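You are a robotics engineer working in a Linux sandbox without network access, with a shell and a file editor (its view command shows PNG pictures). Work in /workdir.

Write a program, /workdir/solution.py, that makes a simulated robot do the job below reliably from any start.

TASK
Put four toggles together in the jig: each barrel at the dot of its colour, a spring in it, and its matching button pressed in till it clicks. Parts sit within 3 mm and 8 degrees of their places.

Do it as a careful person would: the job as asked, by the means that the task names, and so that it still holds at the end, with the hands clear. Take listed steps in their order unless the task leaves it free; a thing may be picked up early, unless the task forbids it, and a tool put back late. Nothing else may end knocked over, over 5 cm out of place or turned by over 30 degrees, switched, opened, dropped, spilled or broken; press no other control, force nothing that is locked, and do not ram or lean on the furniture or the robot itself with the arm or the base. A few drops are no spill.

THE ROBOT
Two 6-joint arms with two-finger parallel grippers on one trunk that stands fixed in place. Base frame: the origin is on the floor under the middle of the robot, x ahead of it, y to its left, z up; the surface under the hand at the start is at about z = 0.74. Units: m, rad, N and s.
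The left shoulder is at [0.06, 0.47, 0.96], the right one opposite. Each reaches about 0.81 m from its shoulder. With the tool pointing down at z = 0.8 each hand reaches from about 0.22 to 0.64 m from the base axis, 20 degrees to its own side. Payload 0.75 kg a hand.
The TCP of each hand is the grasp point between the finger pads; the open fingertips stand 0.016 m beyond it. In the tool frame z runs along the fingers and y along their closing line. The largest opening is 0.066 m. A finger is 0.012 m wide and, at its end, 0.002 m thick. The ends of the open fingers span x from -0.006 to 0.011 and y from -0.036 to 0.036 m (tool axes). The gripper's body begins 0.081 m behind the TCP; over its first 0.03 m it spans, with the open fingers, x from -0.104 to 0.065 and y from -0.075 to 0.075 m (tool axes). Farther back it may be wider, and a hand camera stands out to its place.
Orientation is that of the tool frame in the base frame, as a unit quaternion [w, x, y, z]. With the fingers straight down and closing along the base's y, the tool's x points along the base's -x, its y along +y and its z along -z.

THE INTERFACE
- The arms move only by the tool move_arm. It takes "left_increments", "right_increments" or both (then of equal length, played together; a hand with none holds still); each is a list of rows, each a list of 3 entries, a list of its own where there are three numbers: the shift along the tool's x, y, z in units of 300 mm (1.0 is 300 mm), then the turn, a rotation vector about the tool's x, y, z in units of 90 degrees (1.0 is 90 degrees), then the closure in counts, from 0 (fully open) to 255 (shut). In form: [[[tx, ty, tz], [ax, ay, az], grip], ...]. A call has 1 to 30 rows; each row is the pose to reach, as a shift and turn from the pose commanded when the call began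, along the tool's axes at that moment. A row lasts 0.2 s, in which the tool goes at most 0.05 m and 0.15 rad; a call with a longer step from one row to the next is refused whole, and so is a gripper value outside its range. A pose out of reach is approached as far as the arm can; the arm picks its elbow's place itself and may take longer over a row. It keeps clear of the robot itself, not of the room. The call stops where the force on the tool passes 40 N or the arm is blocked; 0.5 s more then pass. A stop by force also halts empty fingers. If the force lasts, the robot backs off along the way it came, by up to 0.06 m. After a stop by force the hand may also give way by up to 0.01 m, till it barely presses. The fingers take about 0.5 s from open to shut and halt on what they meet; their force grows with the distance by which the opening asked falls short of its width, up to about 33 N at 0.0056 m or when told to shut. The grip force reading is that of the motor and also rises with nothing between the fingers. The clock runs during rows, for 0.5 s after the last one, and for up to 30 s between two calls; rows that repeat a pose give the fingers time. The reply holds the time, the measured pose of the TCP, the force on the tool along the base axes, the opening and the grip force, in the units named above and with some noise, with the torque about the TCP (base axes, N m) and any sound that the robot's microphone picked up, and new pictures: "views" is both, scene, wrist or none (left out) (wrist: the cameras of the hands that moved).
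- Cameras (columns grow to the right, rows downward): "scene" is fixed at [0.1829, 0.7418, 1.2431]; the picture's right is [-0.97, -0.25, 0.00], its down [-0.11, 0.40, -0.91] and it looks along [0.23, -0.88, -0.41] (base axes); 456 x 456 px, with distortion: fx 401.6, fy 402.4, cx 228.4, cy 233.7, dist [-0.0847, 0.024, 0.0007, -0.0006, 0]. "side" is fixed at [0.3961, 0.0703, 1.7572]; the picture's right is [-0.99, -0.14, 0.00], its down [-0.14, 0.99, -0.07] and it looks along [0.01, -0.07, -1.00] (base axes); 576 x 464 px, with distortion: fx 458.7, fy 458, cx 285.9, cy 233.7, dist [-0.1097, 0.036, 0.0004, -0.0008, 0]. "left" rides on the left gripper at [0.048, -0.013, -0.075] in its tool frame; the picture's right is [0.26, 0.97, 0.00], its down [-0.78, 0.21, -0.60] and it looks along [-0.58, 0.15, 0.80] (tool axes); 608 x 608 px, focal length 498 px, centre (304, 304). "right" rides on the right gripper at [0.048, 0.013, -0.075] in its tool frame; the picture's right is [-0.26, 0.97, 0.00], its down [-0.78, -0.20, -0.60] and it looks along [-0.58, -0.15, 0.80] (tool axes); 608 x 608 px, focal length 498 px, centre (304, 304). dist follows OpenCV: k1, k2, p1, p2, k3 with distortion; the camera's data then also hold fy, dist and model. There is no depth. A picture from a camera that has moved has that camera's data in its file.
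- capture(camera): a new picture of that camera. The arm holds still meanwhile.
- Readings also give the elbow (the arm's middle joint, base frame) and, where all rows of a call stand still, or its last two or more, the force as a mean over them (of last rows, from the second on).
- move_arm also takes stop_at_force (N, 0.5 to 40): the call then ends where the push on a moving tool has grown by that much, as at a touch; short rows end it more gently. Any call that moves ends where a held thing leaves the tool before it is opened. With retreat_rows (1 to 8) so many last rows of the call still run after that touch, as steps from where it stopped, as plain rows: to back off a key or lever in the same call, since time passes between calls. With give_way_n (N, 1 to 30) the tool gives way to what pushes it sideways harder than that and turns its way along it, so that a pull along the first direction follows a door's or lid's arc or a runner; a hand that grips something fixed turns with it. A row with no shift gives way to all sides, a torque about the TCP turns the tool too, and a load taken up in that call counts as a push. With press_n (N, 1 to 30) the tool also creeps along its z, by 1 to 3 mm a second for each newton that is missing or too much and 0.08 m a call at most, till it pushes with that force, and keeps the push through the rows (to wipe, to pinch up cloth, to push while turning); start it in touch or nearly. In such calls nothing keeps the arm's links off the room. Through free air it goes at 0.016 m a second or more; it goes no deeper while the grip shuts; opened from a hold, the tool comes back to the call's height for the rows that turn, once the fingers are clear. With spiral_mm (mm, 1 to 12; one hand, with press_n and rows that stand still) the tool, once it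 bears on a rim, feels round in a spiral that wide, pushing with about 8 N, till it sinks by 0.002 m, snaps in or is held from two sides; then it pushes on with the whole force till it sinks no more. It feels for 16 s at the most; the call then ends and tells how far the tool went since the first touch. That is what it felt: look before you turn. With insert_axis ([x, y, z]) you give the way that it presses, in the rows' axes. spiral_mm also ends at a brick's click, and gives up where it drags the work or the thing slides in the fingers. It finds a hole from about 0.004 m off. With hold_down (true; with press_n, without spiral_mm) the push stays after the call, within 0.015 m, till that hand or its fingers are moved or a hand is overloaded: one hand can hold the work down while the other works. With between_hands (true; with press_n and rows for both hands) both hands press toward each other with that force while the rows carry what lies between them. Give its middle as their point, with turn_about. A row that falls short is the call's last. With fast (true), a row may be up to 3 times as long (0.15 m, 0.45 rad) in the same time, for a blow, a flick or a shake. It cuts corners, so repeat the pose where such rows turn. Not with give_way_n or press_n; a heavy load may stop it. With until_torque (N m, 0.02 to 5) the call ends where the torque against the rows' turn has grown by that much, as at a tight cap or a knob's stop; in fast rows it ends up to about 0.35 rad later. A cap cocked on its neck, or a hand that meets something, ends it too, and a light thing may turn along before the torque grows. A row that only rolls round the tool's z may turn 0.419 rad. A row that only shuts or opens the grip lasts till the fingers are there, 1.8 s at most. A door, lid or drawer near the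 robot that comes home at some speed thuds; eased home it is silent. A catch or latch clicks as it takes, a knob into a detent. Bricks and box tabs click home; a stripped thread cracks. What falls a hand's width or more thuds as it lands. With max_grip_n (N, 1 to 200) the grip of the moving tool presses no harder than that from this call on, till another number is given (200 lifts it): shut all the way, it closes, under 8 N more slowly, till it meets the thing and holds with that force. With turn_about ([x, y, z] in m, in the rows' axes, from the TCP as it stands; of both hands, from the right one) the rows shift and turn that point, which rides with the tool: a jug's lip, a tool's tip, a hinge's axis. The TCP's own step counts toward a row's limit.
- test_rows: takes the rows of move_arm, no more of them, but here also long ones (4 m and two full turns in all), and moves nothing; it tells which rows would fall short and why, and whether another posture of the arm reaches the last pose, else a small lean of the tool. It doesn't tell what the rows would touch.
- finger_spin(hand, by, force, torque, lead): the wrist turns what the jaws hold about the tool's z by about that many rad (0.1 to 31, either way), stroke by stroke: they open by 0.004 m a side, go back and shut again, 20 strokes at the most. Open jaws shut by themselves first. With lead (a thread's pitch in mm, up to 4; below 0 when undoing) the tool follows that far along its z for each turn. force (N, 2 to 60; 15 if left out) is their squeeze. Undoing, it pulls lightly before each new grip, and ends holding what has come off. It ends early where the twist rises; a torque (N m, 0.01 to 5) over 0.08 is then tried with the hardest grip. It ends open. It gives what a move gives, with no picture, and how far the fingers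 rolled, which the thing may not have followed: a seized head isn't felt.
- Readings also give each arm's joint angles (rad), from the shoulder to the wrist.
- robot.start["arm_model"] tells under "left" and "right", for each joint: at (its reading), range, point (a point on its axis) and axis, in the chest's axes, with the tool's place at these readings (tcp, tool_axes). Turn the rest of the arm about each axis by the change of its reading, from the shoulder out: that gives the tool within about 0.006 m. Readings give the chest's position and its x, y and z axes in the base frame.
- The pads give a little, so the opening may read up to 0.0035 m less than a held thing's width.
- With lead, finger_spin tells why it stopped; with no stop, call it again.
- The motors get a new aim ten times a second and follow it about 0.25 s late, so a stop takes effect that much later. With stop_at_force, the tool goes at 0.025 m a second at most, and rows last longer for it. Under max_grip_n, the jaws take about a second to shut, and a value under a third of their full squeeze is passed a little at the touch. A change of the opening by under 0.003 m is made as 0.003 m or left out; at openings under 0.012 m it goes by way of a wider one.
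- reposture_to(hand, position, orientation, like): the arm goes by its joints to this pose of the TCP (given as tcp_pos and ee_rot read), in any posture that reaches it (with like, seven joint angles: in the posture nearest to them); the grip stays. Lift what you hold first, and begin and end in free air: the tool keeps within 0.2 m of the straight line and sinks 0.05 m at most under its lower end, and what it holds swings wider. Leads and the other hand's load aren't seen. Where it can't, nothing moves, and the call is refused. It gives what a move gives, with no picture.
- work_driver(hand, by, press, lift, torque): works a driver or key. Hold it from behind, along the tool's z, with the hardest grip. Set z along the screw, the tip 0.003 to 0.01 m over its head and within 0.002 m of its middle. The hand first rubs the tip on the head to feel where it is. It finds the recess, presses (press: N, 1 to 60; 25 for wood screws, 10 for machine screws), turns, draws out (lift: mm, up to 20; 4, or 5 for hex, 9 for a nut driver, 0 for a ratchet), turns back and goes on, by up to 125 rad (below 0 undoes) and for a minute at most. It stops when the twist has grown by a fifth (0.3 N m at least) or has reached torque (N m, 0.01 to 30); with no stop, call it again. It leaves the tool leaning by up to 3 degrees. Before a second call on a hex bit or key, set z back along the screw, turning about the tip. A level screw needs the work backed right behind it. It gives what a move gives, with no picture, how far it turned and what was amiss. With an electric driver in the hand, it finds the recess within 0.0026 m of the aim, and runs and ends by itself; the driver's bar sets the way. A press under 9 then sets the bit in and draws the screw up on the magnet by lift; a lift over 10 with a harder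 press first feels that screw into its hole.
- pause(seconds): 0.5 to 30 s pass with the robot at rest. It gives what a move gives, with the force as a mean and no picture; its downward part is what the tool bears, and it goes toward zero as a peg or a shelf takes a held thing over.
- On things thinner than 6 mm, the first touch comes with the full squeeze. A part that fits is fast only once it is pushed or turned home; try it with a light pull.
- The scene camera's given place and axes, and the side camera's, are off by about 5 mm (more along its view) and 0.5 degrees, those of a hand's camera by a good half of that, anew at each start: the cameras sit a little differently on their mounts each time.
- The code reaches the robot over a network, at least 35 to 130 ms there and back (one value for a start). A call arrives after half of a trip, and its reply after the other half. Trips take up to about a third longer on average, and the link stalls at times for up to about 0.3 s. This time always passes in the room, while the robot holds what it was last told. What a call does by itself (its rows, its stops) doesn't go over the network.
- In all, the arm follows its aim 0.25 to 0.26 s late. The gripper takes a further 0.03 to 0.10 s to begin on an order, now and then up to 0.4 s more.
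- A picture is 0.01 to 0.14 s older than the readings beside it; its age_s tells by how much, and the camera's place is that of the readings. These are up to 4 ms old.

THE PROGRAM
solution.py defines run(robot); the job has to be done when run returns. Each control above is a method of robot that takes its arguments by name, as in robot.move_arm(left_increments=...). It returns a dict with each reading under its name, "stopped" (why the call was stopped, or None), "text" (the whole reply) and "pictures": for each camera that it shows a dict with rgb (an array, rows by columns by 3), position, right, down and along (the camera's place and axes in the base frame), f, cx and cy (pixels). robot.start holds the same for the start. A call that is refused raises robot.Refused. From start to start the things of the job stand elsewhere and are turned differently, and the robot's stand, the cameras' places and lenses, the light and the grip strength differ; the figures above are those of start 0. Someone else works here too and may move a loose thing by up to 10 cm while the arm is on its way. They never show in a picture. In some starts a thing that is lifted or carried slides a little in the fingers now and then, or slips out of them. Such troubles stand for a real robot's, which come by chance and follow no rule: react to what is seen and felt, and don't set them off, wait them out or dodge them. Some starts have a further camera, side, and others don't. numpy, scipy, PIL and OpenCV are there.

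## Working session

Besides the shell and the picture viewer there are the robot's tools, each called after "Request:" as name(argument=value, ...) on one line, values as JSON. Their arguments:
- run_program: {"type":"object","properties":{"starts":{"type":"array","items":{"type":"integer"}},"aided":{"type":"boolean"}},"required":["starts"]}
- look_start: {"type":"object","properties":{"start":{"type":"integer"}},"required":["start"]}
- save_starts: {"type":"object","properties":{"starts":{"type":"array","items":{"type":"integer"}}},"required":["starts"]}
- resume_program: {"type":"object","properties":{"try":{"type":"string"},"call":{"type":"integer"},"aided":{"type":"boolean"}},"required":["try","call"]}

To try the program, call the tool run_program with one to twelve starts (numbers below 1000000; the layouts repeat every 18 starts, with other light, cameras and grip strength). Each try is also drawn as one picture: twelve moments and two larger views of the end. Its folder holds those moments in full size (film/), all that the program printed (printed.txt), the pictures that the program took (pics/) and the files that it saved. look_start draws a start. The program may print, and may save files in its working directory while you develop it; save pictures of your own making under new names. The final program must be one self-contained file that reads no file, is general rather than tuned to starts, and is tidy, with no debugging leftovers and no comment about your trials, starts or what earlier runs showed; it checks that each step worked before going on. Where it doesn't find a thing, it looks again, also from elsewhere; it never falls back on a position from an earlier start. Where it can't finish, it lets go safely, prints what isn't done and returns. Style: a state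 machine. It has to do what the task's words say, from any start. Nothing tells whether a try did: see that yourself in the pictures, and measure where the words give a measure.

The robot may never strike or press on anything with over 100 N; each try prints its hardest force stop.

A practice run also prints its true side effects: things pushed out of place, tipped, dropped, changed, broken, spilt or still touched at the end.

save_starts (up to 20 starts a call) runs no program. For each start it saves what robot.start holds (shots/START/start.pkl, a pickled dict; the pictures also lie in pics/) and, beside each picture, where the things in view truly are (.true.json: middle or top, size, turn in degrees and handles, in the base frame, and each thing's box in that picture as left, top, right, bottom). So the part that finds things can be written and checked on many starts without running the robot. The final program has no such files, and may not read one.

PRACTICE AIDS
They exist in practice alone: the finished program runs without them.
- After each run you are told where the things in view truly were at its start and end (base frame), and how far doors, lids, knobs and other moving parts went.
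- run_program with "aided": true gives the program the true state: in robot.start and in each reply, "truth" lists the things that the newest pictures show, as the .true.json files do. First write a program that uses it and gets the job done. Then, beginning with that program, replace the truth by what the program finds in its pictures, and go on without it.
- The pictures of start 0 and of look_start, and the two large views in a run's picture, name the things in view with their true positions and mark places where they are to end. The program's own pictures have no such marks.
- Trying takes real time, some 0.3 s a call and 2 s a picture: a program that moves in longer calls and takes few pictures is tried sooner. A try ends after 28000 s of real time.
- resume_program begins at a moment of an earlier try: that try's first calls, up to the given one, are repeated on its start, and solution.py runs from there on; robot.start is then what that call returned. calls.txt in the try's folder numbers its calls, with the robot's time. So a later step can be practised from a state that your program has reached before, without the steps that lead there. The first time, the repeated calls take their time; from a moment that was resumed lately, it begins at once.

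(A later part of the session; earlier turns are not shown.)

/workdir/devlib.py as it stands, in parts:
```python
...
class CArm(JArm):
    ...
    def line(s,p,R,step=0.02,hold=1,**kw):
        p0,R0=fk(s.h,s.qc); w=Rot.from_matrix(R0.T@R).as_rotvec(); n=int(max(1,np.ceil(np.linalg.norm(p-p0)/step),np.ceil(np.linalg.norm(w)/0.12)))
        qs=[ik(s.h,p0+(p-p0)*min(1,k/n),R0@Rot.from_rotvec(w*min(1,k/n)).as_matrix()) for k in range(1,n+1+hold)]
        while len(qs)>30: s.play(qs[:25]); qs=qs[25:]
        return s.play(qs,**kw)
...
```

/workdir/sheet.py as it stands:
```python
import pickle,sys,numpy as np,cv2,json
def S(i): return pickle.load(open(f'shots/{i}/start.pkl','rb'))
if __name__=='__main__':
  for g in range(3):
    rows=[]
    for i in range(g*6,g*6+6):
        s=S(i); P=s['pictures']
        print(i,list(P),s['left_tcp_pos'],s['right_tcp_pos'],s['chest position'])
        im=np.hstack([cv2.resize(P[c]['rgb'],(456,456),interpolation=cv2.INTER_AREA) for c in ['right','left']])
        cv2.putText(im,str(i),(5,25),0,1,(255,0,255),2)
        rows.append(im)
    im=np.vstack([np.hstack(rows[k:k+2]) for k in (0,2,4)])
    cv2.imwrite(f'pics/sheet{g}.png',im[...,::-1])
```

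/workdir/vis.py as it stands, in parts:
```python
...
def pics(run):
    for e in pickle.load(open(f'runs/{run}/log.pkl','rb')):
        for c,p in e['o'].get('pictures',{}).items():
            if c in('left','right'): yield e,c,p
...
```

View /workdir/pics/a.png

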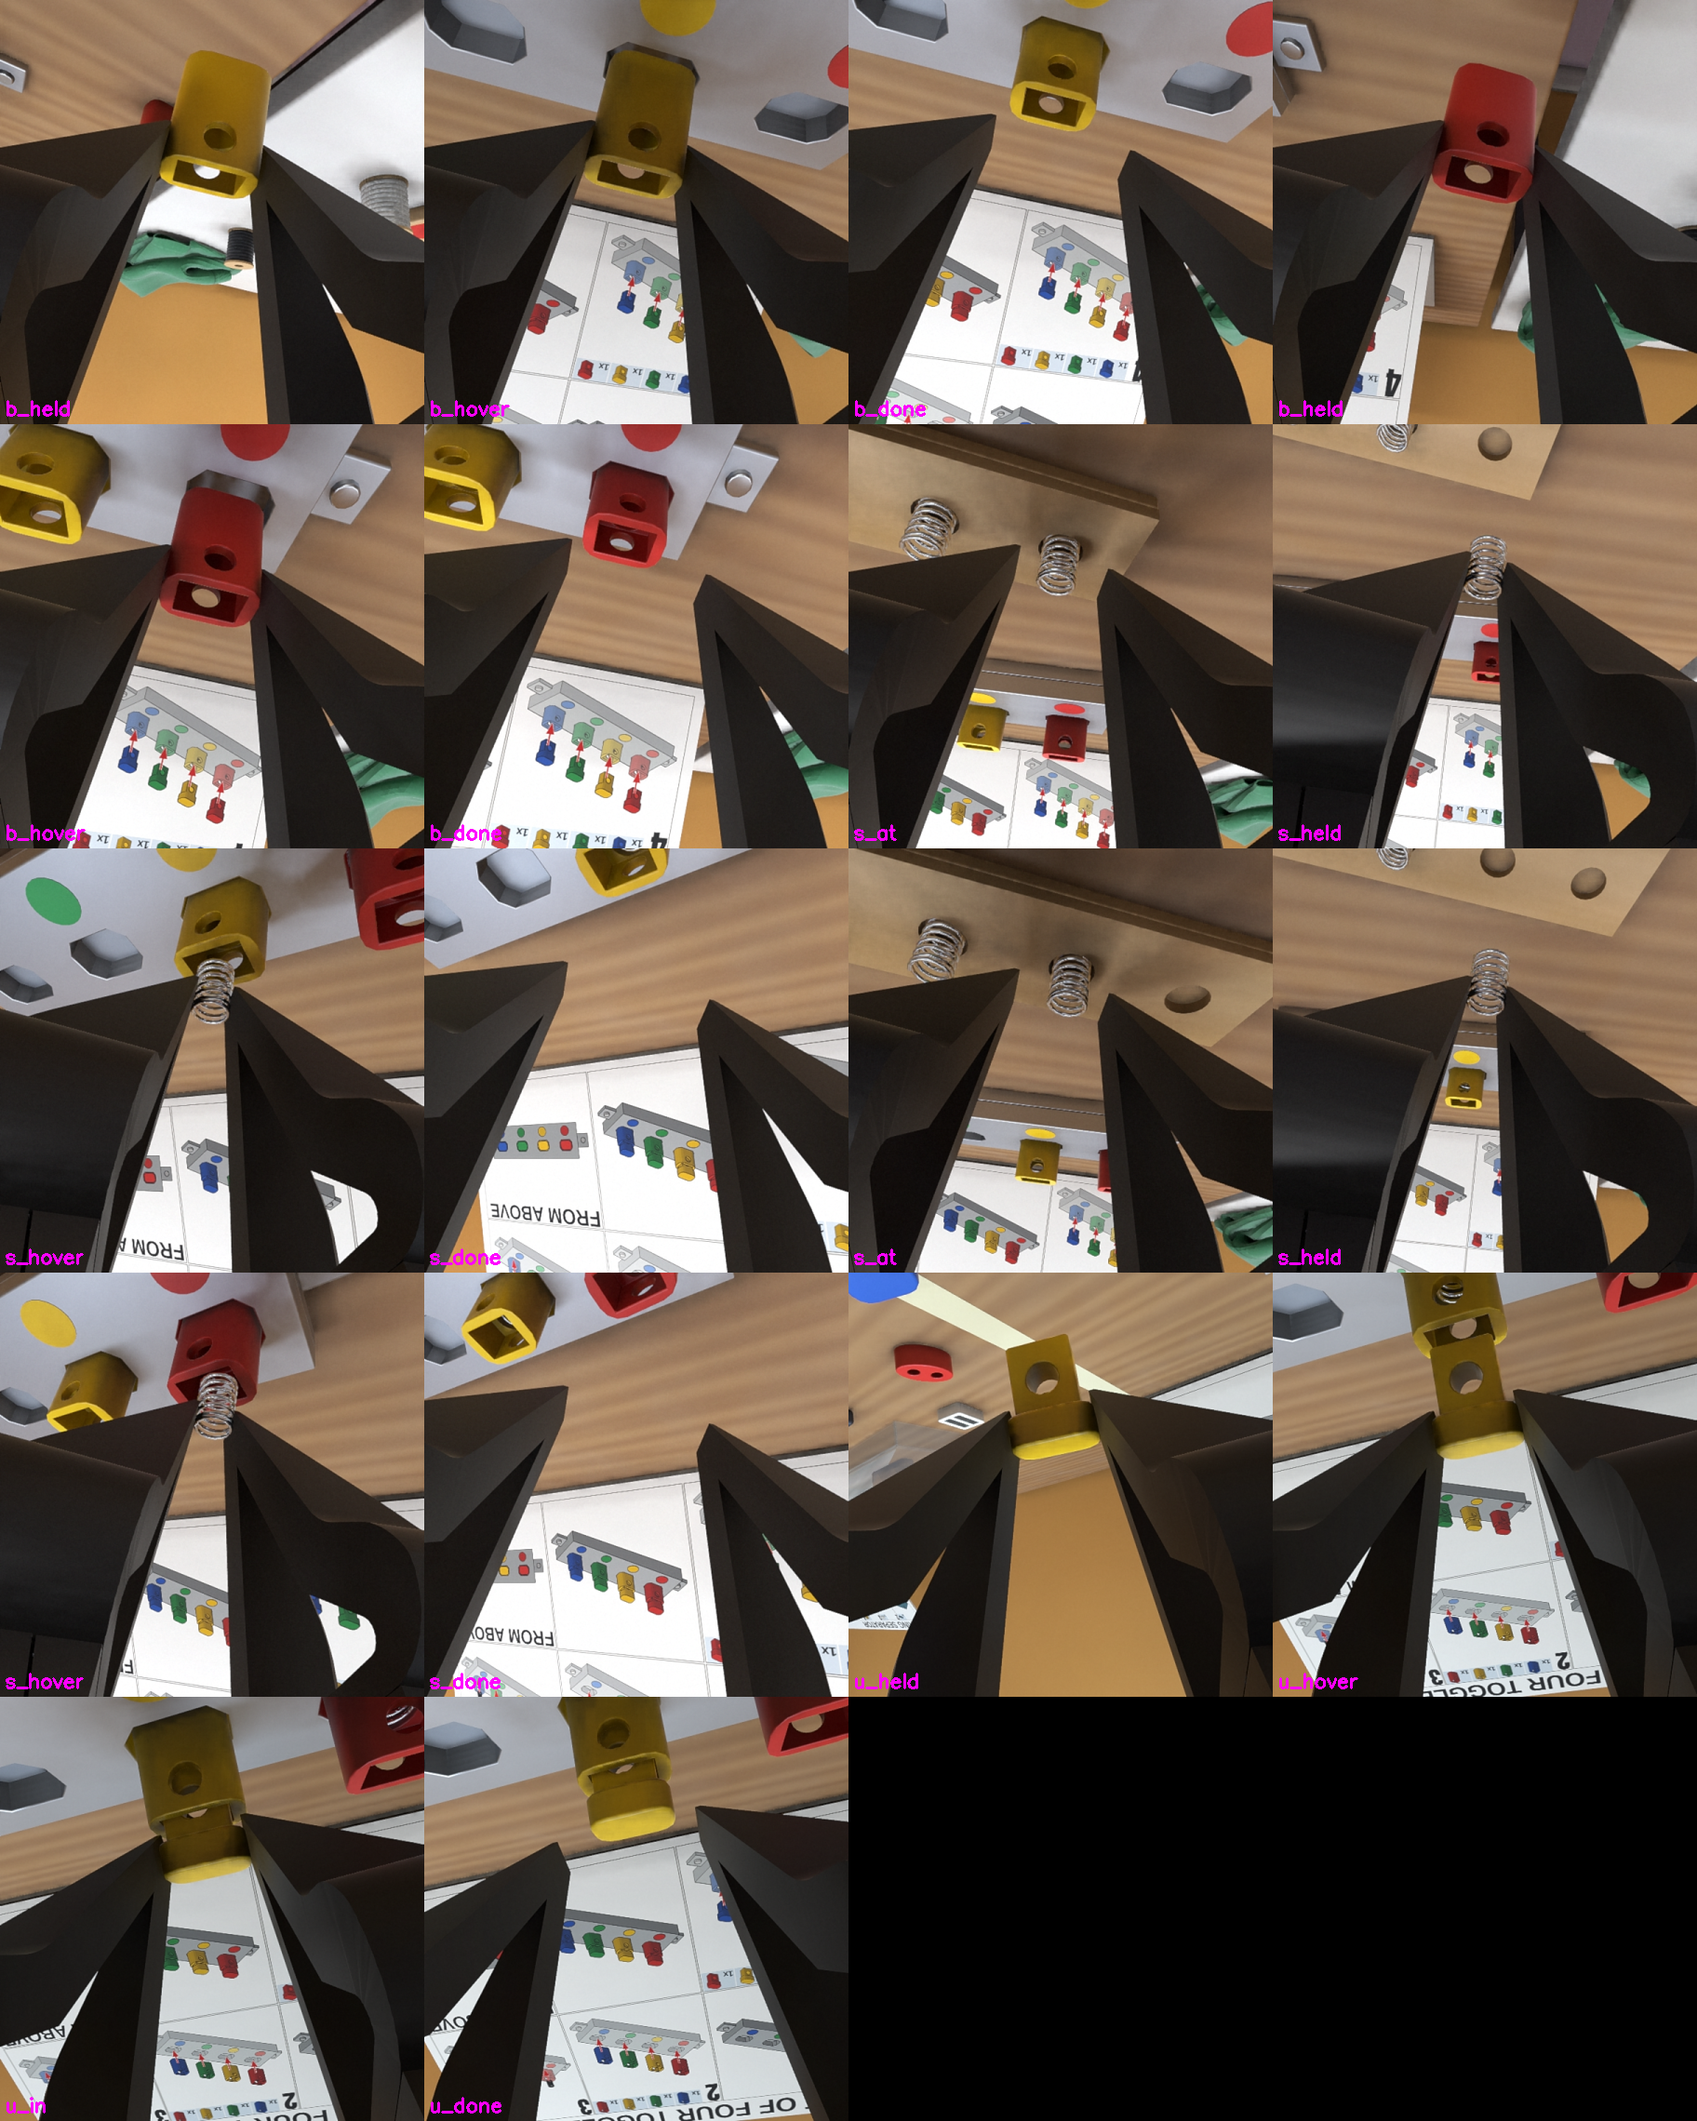

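```bash
cd /workdir && python3 -c "
from sheet import S
import numpy as np, pickle, json, glob
s=S(3)
print(s.keys())
for j in s['arm_model']['left']['joints'] if isinstance(s['arm_model']['left'],dict) and 'joints' in s['arm_model']['left'] else [s['arm_model']['left']]: print(j)
print({k:v for k,v in s['arm_model']['left'].items() if k!='joints'})
print([j['range'] for j in s['arm_model']['right']['joints']])
print({k:v for k,v in s['pictures']['left'].items() if k!='rgb'})
for i in range(18):
    s=S(i); T={}
    for f in glob.glob(f'shots/{i}/pics/*.true.json'):
        for t in json.load(open(f))['things']: T[t['name']]=t
    print(i,s['chest position'],s['chest axes'][0],list(s['pictures']),min(t['foot_top_z'][0] for t in T.values()),s['left_tcp_pos'],s['right_tcp_pos'])
L=pickle.load(open('runs/006_start0/log.pkl','rb'))
for e in L:
    if 'out of reach' in e['o'].get('text',''): print(e['o']['text']); print(e['o'].keys()); break
"

```

```text
dict_keys(['stopped', 'text', 'time', 'left_tcp_pos', 'left_ee_rot', 'left_ft_force', 'left_moment', 'left_gripper_width', 'left_gripper_force', 'left_joint angles', 'left_elbow', 'right_tcp_pos', 'right_ee_rot', 'right_ft_force', 'right_moment', 'right_gripper_width', 'right_gripper_force', 'right_joint angles', 'right_elbow', 'chest position', 'chest axes', 'pictures', 'arm_model'])
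{'at': [0.35064, 0.19373, 0.0, 1.4467, -0.0007, 1.51582, 0.34872], 'range': [[-3.05433, 3.05433], [-1.81514, 1.22173], [0.0, 0.0], [0.03491, 3.10669], [-3.05433, 3.05433], [-1.8326, 2.19911], [-3.05433, 3.05433]], 'point': [[0.06, 0.47, -0.048], [0.06, 0.47, 0.0], [0.06, 0.47, 0.0], [0.1691, 0.4301, 0.2829], [0.3565, 0.3615, 0.269], [0.4502, 0.3273, 0.262], [0.4488, 0.3279, 0.1573]], 'axis': [[0.0, 0.0, -1.0], [0.3436, 0.9391, 0.0], [0.0, 0.0, 0.0], [0.3436, 0.9391, 0.0], [-0.9369, 0.3427, 0.0696], [0.3436, 0.9391, 0.0007], [0.0136, -0.0057, 0.9999]], 'slides': [False, False, False, False, False, False, False], 'tcp': [0.4475, 0.3284, 0.0623], 'tool_axes': [[-0.9999, 0.0011, 0.0128], [0.0012, 1.0, 0.0057], [-0.0128, 0.0057, -0.9999]]}
{'at': [0.35064, 0.19373, 0.0, 1.4467, -0.0007, 1.51582, 0.34872], 'range': [[-3.05433, 3.05433], [-1.81514, 1.22173], [0.0, 0.0], [0.03491, 3.10669], [-3.05433, 3.05433], [-1.8326, 2.19911], [-3.05433, 3.05433]], 'point': [[0.06, 0.47, -0.048], [0.06, 0.47, 0.0], [0.06, 0.47, 0.0], [0.1691, 0.4301, 0.2829], [0.3565, 0.3615, 0.269], [0.4502, 0.3273, 0.262], [0.4488, 0.3279, 0.1573]], 'axis': [[0.0, 0.0, -1.0], [0.3436, 0.9391, 0.0], [0.0, 0.0, 0.0], [0.3436, 0.9391, 0.0], [-0.9369, 0.3427, 0.0696], [0.3436, 0.9391, 0.0007], [0.0136, -0.0057, 0.9999]], 'slides': [False, False, False, False, False, False, False], 'tcp': [0.4475, 0.3284, 0.0623], 'tool_axes': [[-0.9999, 0.0011, 0.0128], [0.0012, 1.0, 0.0057], [-0.0128, 0.0057, -0.9999]]}Traceback (most recent call last):
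  File "<string>", line 8, in <module>
    print([j['range'] for j in s['arm_model']['right']['joints']])
                               ~~~~~~~~~~~~~~~~~~~~~~~^^^^^^^^^^
KeyError: 'joints'
```

View /workdir/pics/sheet1.png

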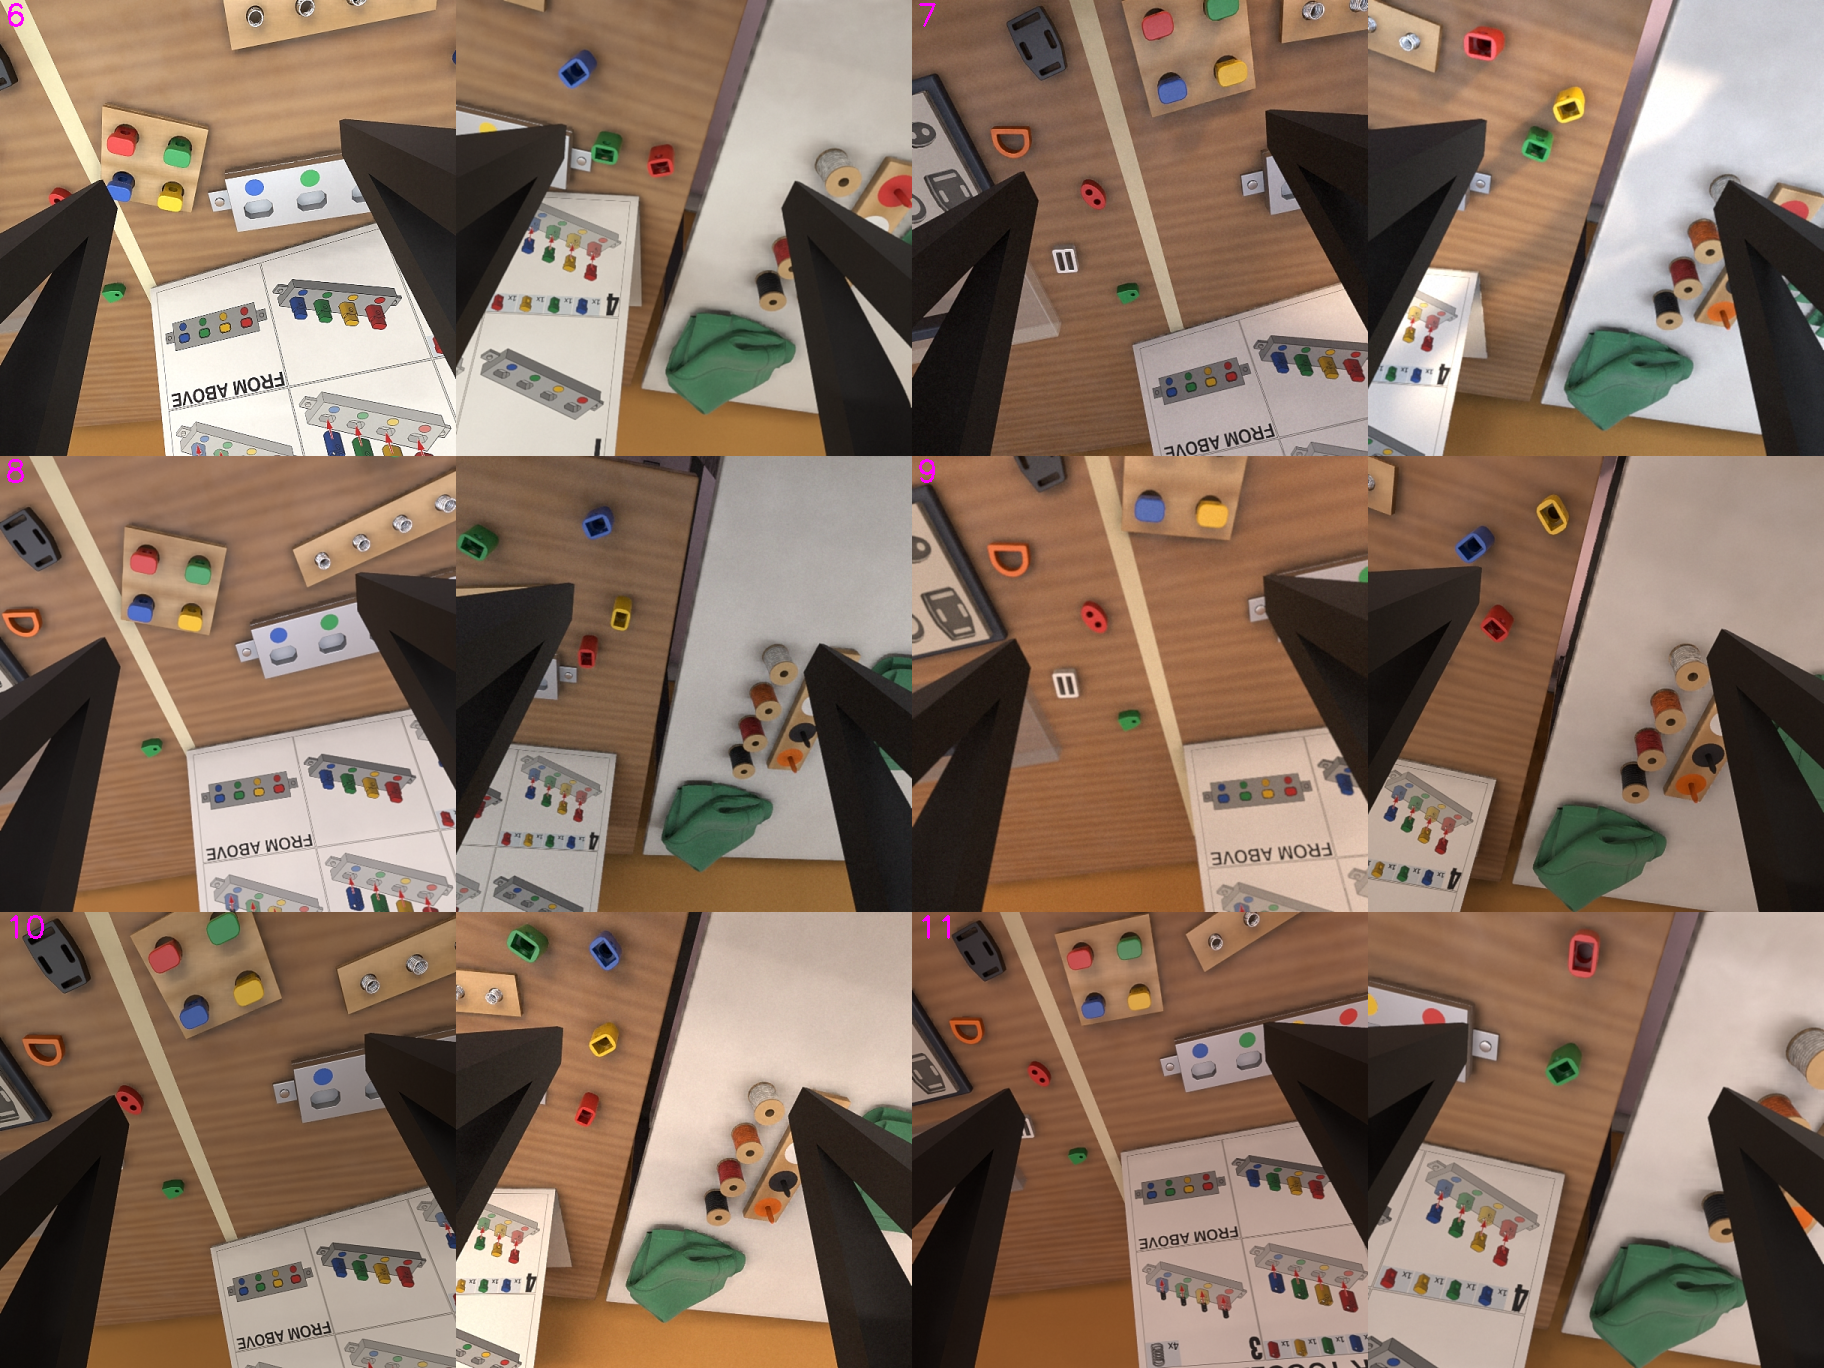

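```bash
cd /workdir && python3 -c "
from sheet import S
import numpy as np, pickle, json, glob
s=S(3)
print(s['arm_model']['right']['range'],s['arm_model']['right']['axis'],s['arm_model']['right']['at'])
print({k:v for k,v in s['pictures']['left'].items() if k!='rgb'})
for i in range(18):
    s=S(i); T={}
    for f in glob.glob(f'shots/{i}/pics/*.true.json'):
        for t in json.load(open(f))['things']: T[t['name']]=t
    print(i,s['chest position'],s['chest axes'][0],len(s['pictures']),min(t['foot_top_z'][0] for t in T.values()),s['left_tcp_pos'],s['right_tcp_pos'])
L=pickle.load(open('runs/006_start0/log.pkl','rb'))
for e in L:
    if 'out of reach' in e['o'].get('text',''): print([l for l in e['o']['text'].split('\n') if not l.startswith(('left_','right_'))]); print([k for k in e['o'] if not k.startswith(('left_','right_'))]); break
"; grep -h -i -A2 'test' runs/00*/printed.txt | head -20; cat runs/003_start0/calls.txt | head -20

```

```text
[[-3.05433, 3.05433], [-1.81514, 1.22173], [0.0, 0.0], [0.03491, 3.10669], [-3.05433, 3.05433], [-1.8326, 2.19911], [-3.05433, 3.05433]] [[0.0, 0.0, 1.0], [-0.7073, 0.7069, 0.0], [0.0, 0.0, 0.0], [-0.7073, 0.7069, 0.0], [0.7015, 0.702, -0.1232], [-0.7074, 0.7068, -0.0005], [-0.0125, -0.0132, -0.9998]] [0.78575, 0.42045, 0.0, 1.27392, -0.00052, 1.46538, 0.78016]
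{'position': array([0.3995, 0.3155, 1.0972]), 'right': array([-0.2552,  0.9668,  0.0097]), 'down': array([0.7833, 0.2009, 0.5883]), 'along': array([ 0.5668,  0.1576, -0.8086]), 'f': 498.0, 'cx': 304.0, 'cy': 304.0, 'age_s': 0.046}
0 [0.0, -0.0, 0.9599] [1.0, -0.0002, 0.0] 4 0.74 [0.3328, 0.1171, 0.9867] [0.3723, -0.1879, 1.0192]
1 [0.0002, 0.0001, 0.96] [1.0, 0.0, 0.0] 4 0.74 [0.3798, 0.1713, 0.9801] [0.3376, -0.1001, 1.0009]
2 [-0.0, -0.0001, 0.96] [1.0, -0.0002, 0.0] 4 0.74 [0.3909, 0.144, 0.9736] [0.3802, -0.1706, 0.9786]
3 [0.0001, -0.0001, 0.96] [1.0, -0.0002, 0.0] 4 0.74 [0.4477, 0.3284, 1.0223] [0.3931, -0.1372, 0.9729]
4 [-0.0, 0.0001, 0.9602] [1.0, -0.0002, 0.0] 4 0.74 [0.3652, 0.2016, 0.9969] [0.3298, -0.1247, 1.0142]
5 [0.0, 0.0001, 0.9601] [1.0, 0.0, 0.0] 4 0.74 [0.3351, 0.1113, 1.0451] [0.3271, -0.1322, 0.9908]
6 [0.0, -0.0, 0.96] [1.0, 0.0, 0.0] 4 0.74 [0.3253, 0.1376, 1.0291] [0.3261, -0.1336, 0.9866]
7 [0.0, 0.0001, 0.9598] [1.0, 0.0, 0.0] 4 0.74 [0.349, 0.0456, 1.0309] [0.3866, -0.3553, 1.0011]
8 [0.0, -0.0001, 0.9599] [1.0, -0.0002, 0.0] 4 0.74 [0.2749, 0.0902, 1.0751] [0.3653, -0.2019, 1.0237]
9 [-0.0001, -0.0001, 0.96] [1.0, -0.0002, 0.0] 4 0.74 [0.3428, 0.0795, 1.0287] [0.4028, -0.3566, 1.005]
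10 [-0.0001, -0.0001, 0.96] [1.0, -0.0002, 0.0] 4 0.74 [0.316, 0.159, 1.0619] [0.3722, -0.1875, 1.0016]
11 [-0.0, -0.0002, 0.9599] [1.0, -0.0002, 0.0] 4 0.74 [0.3905, 0.1452, 0.9735] [0.3134, -0.1629, 1.0806]
12 [-0.0001, 0.0, 0.96] [1.0, -0.0002, 0.0] 4 0.74 [0.3336, 0.1154, 1.0357] [0.3181, -0.1533, 1.0247]
13 [-0.0, -0.0001, 0.9603] [1.0, 0.0, 0.0] 4 0.74 [0.3521, -0.0051, 0.9719] [0.3407, -0.3571, 1.0798]
14 [0.0001, -0.0001, 0.96] [1.0, -0.0002, 0.0] 4 0.74 [0.4055, 0.2671, 1.036] [0.3388, -0.0956, 0.9935]
15 [0.0001, 0.0001, 0.9599] [1.0, -0.0002, 0.0] 4 0.74 [0.4685, 0.3244, 0.9831] [0.3439, -0.0734, 1.0055]
16 [0.0, -0.0001, 0.9599] [1.0, 0.0, 0.0] 4 0.74 [0.3161, 0.1574, 1.0234] [0.2805, -0.0697, 1.0742]
17 [-0.0001, -0.0001, 0.9598] [1.0, 0.0, 0.0] 4 0.74 [0.3483, 0.0536, 1.0362] [0.3646, -0.2693, 1.0213]
['time: 24.4', 'right hand out of reach, approached as far as the arm can: row 13 (row 13: the arm would meet the other arm; short by 0.01 m and 0.017 rad)', "right joints allow a turn about the tool's z of: [0.0, -0.349]", 'chest position: [0.0, -0.0, 0.9599]', 'chest axes: [[1.0, 0.0, 0.0], [0.0, 1.0, 0.0], [0.0, 0.0, 1.0]]']
['stopped', 'text', 'time', 'right hand out of reach, approached as far as the arm can', "right joints allow a turn about the tool's z of", 'chest position', 'chest axes', 'truth', 'pictures']
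1 2.0 s move_arm
2 4.0 s move_arm
3 5.0 s pause
4 6.1 s pause
5 7.2 s pause
6 8.1 s move_arm
7 9.1 s move_arm
8 10.1 s move_arm
9 11.1 s move_arm
10 12.0 s move_arm
11 13.0 s move_arm
12 14.0 s move_arm
13 14.9 s move_arm
14 15.9 s move_arm
15 16.9 s move_arm
16 17.8 s move_arm
17 18.8 s move_arm
18 19.8 s move_arm
19 20.8 s move_arm
20 21.7 s move_arm
```

```bash
cd /workdir && df -h . | tail -1; ls runs/007_start0/pics | head -8; python3 -c "
from vis import *
ims=[]
for e,c,p in pics('007_start0'):
    if e['tag'] in('s_at','s_held','s_hover','s_grip','s_in'):
        ims.append(cv2.resize(p['rgb'][110:270,230:390],None,fx=2.8,fy=2.8,interpolation=cv2.INTER_CUBIC))
cv2.imwrite('pics/a.png',np.vstack([np.hstack(ims[:4]),np.hstack(ims[5:9])])[...,::-1])
"
```

```text
/dev/vda        252G  1.9G   80G   3% /
000_left.json
000_left.png
000_right.json
000_right.png
000_scene.json
000_scene.png
000_side.json
000_side.png
```

View /workdir/pics/a.png

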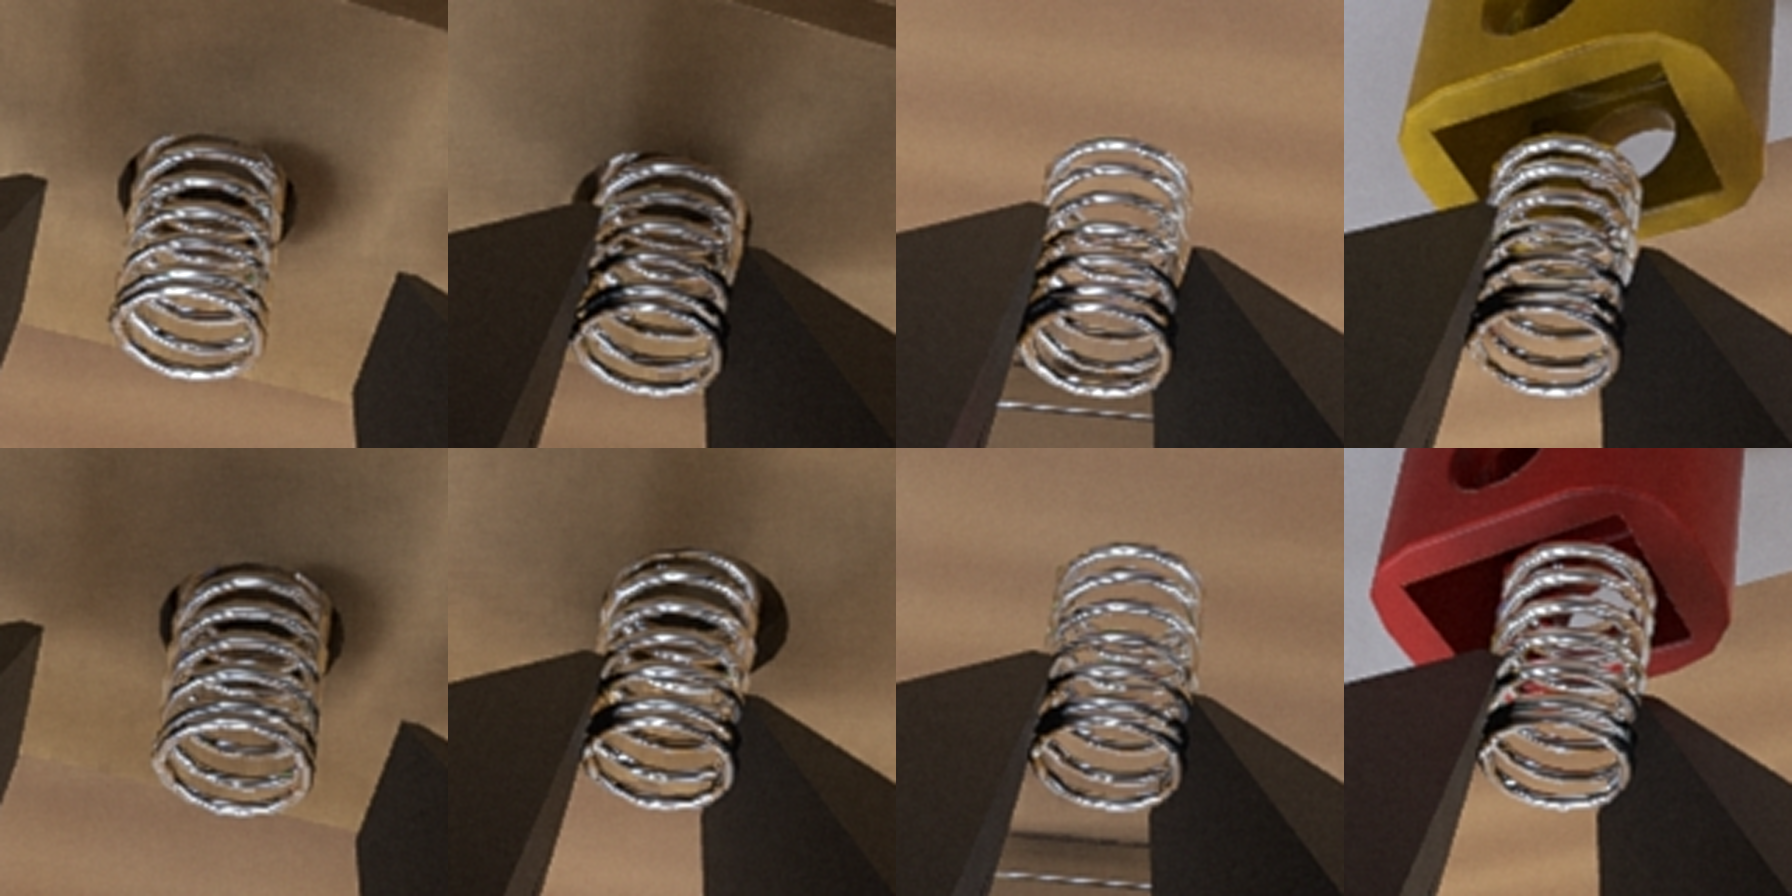

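```bash
cd /workdir && cat > t20.py <<'E'
from vis import *
from sheet import S
def uvof(rgb):
    L=np.log(cv2.GaussianBlur(rgb,(0,0),1).astype('f4')+4); return L[...,0]-L[...,1],L[...,2]-L[...,1],L.max(2)
H=[np.zeros((600,600)) for _ in range(2)]
for i in range(18):
    s=S(i)
    for h in('left','right'):
        u,v,l=uvof(s['pictures'][h]['rgb']); ok=l>np.log(55)
        w=ok&(u>0.15)&(u<0.55)&(v<-0.12)&(v>-0.6); wu,wv=np.median(u[w]),np.median(v[w])
        print('%d%s %.2f %.2f'%(i,h[0],wu,wv),end='; ')
        for k,(a,b) in enumerate(((0,0),(wu-.33,wv+.33))):
            H[k]+=np.histogram2d(-(v[ok]-b),u[ok]-a,600,[[-1.5,2.5],[-2,2]])[0]
im=np.hstack([np.log1p(h) for h in H]); im=cv2.applyColorMap((im/im.max()*400).clip(0,255).astype('u1'),cv2.COLORMAP_TURBO)
for k in(0,600):
  for a in np.arange(-2,2,.5):
    x=int((a+2)*150)+k; cv2.line(im,(x,0),(x,600),(90,90,90)); cv2.putText(im,'%.1f'%a,(x,595),0,.4,(255,255,255))
    y=int((a+2)*150); cv2.line(im,(k,y),(k+600,y),(90,90,90)); cv2.putText(im,'%.1f'%(-(a+.5)),(k,y+10),0,.4,(255,255,255))
cv2.imwrite('pics/a.png',im)
E
python3 t20.py
```

```text
0l 0.23 -0.23; 0r 0.20 -0.23; 1l 0.26 -0.34; 1r 0.36 -0.41; 2l 0.28 -0.27; 2r 0.30 -0.30; 3l 0.29 -0.33; 3r 0.29 -0.30; 4l 0.34 -0.30; 4r 0.27 -0.25; 5l 0.25 -0.22; 5r 0.31 -0.26; 6l 0.26 -0.29; 6r 0.23 -0.28; 7l 0.27 -0.26; 7r 0.30 -0.25; 8l 0.26 -0.27; 8r 0.28 -0.24; 9l 0.35 -0.33; 9r 0.37 -0.34; 10l 0.33 -0.33; 10r 0.30 -0.32; 11l 0.32 -0.29; 11r 0.38 -0.32; 12l 0.22 -0.27; 12r 0.25 -0.28; 13l 0.33 -0.28; 13r 0.29 -0.31; 14l 0.32 -0.31; 14r 0.27 -0.29; 15l 0.38 -0.57; 15r 0.32 -0.26; 16l 0.31 -0.27; 16r 0.23 -0.22; 17l 0.31 -0.31; 17r 0.27 -0.32; 
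```

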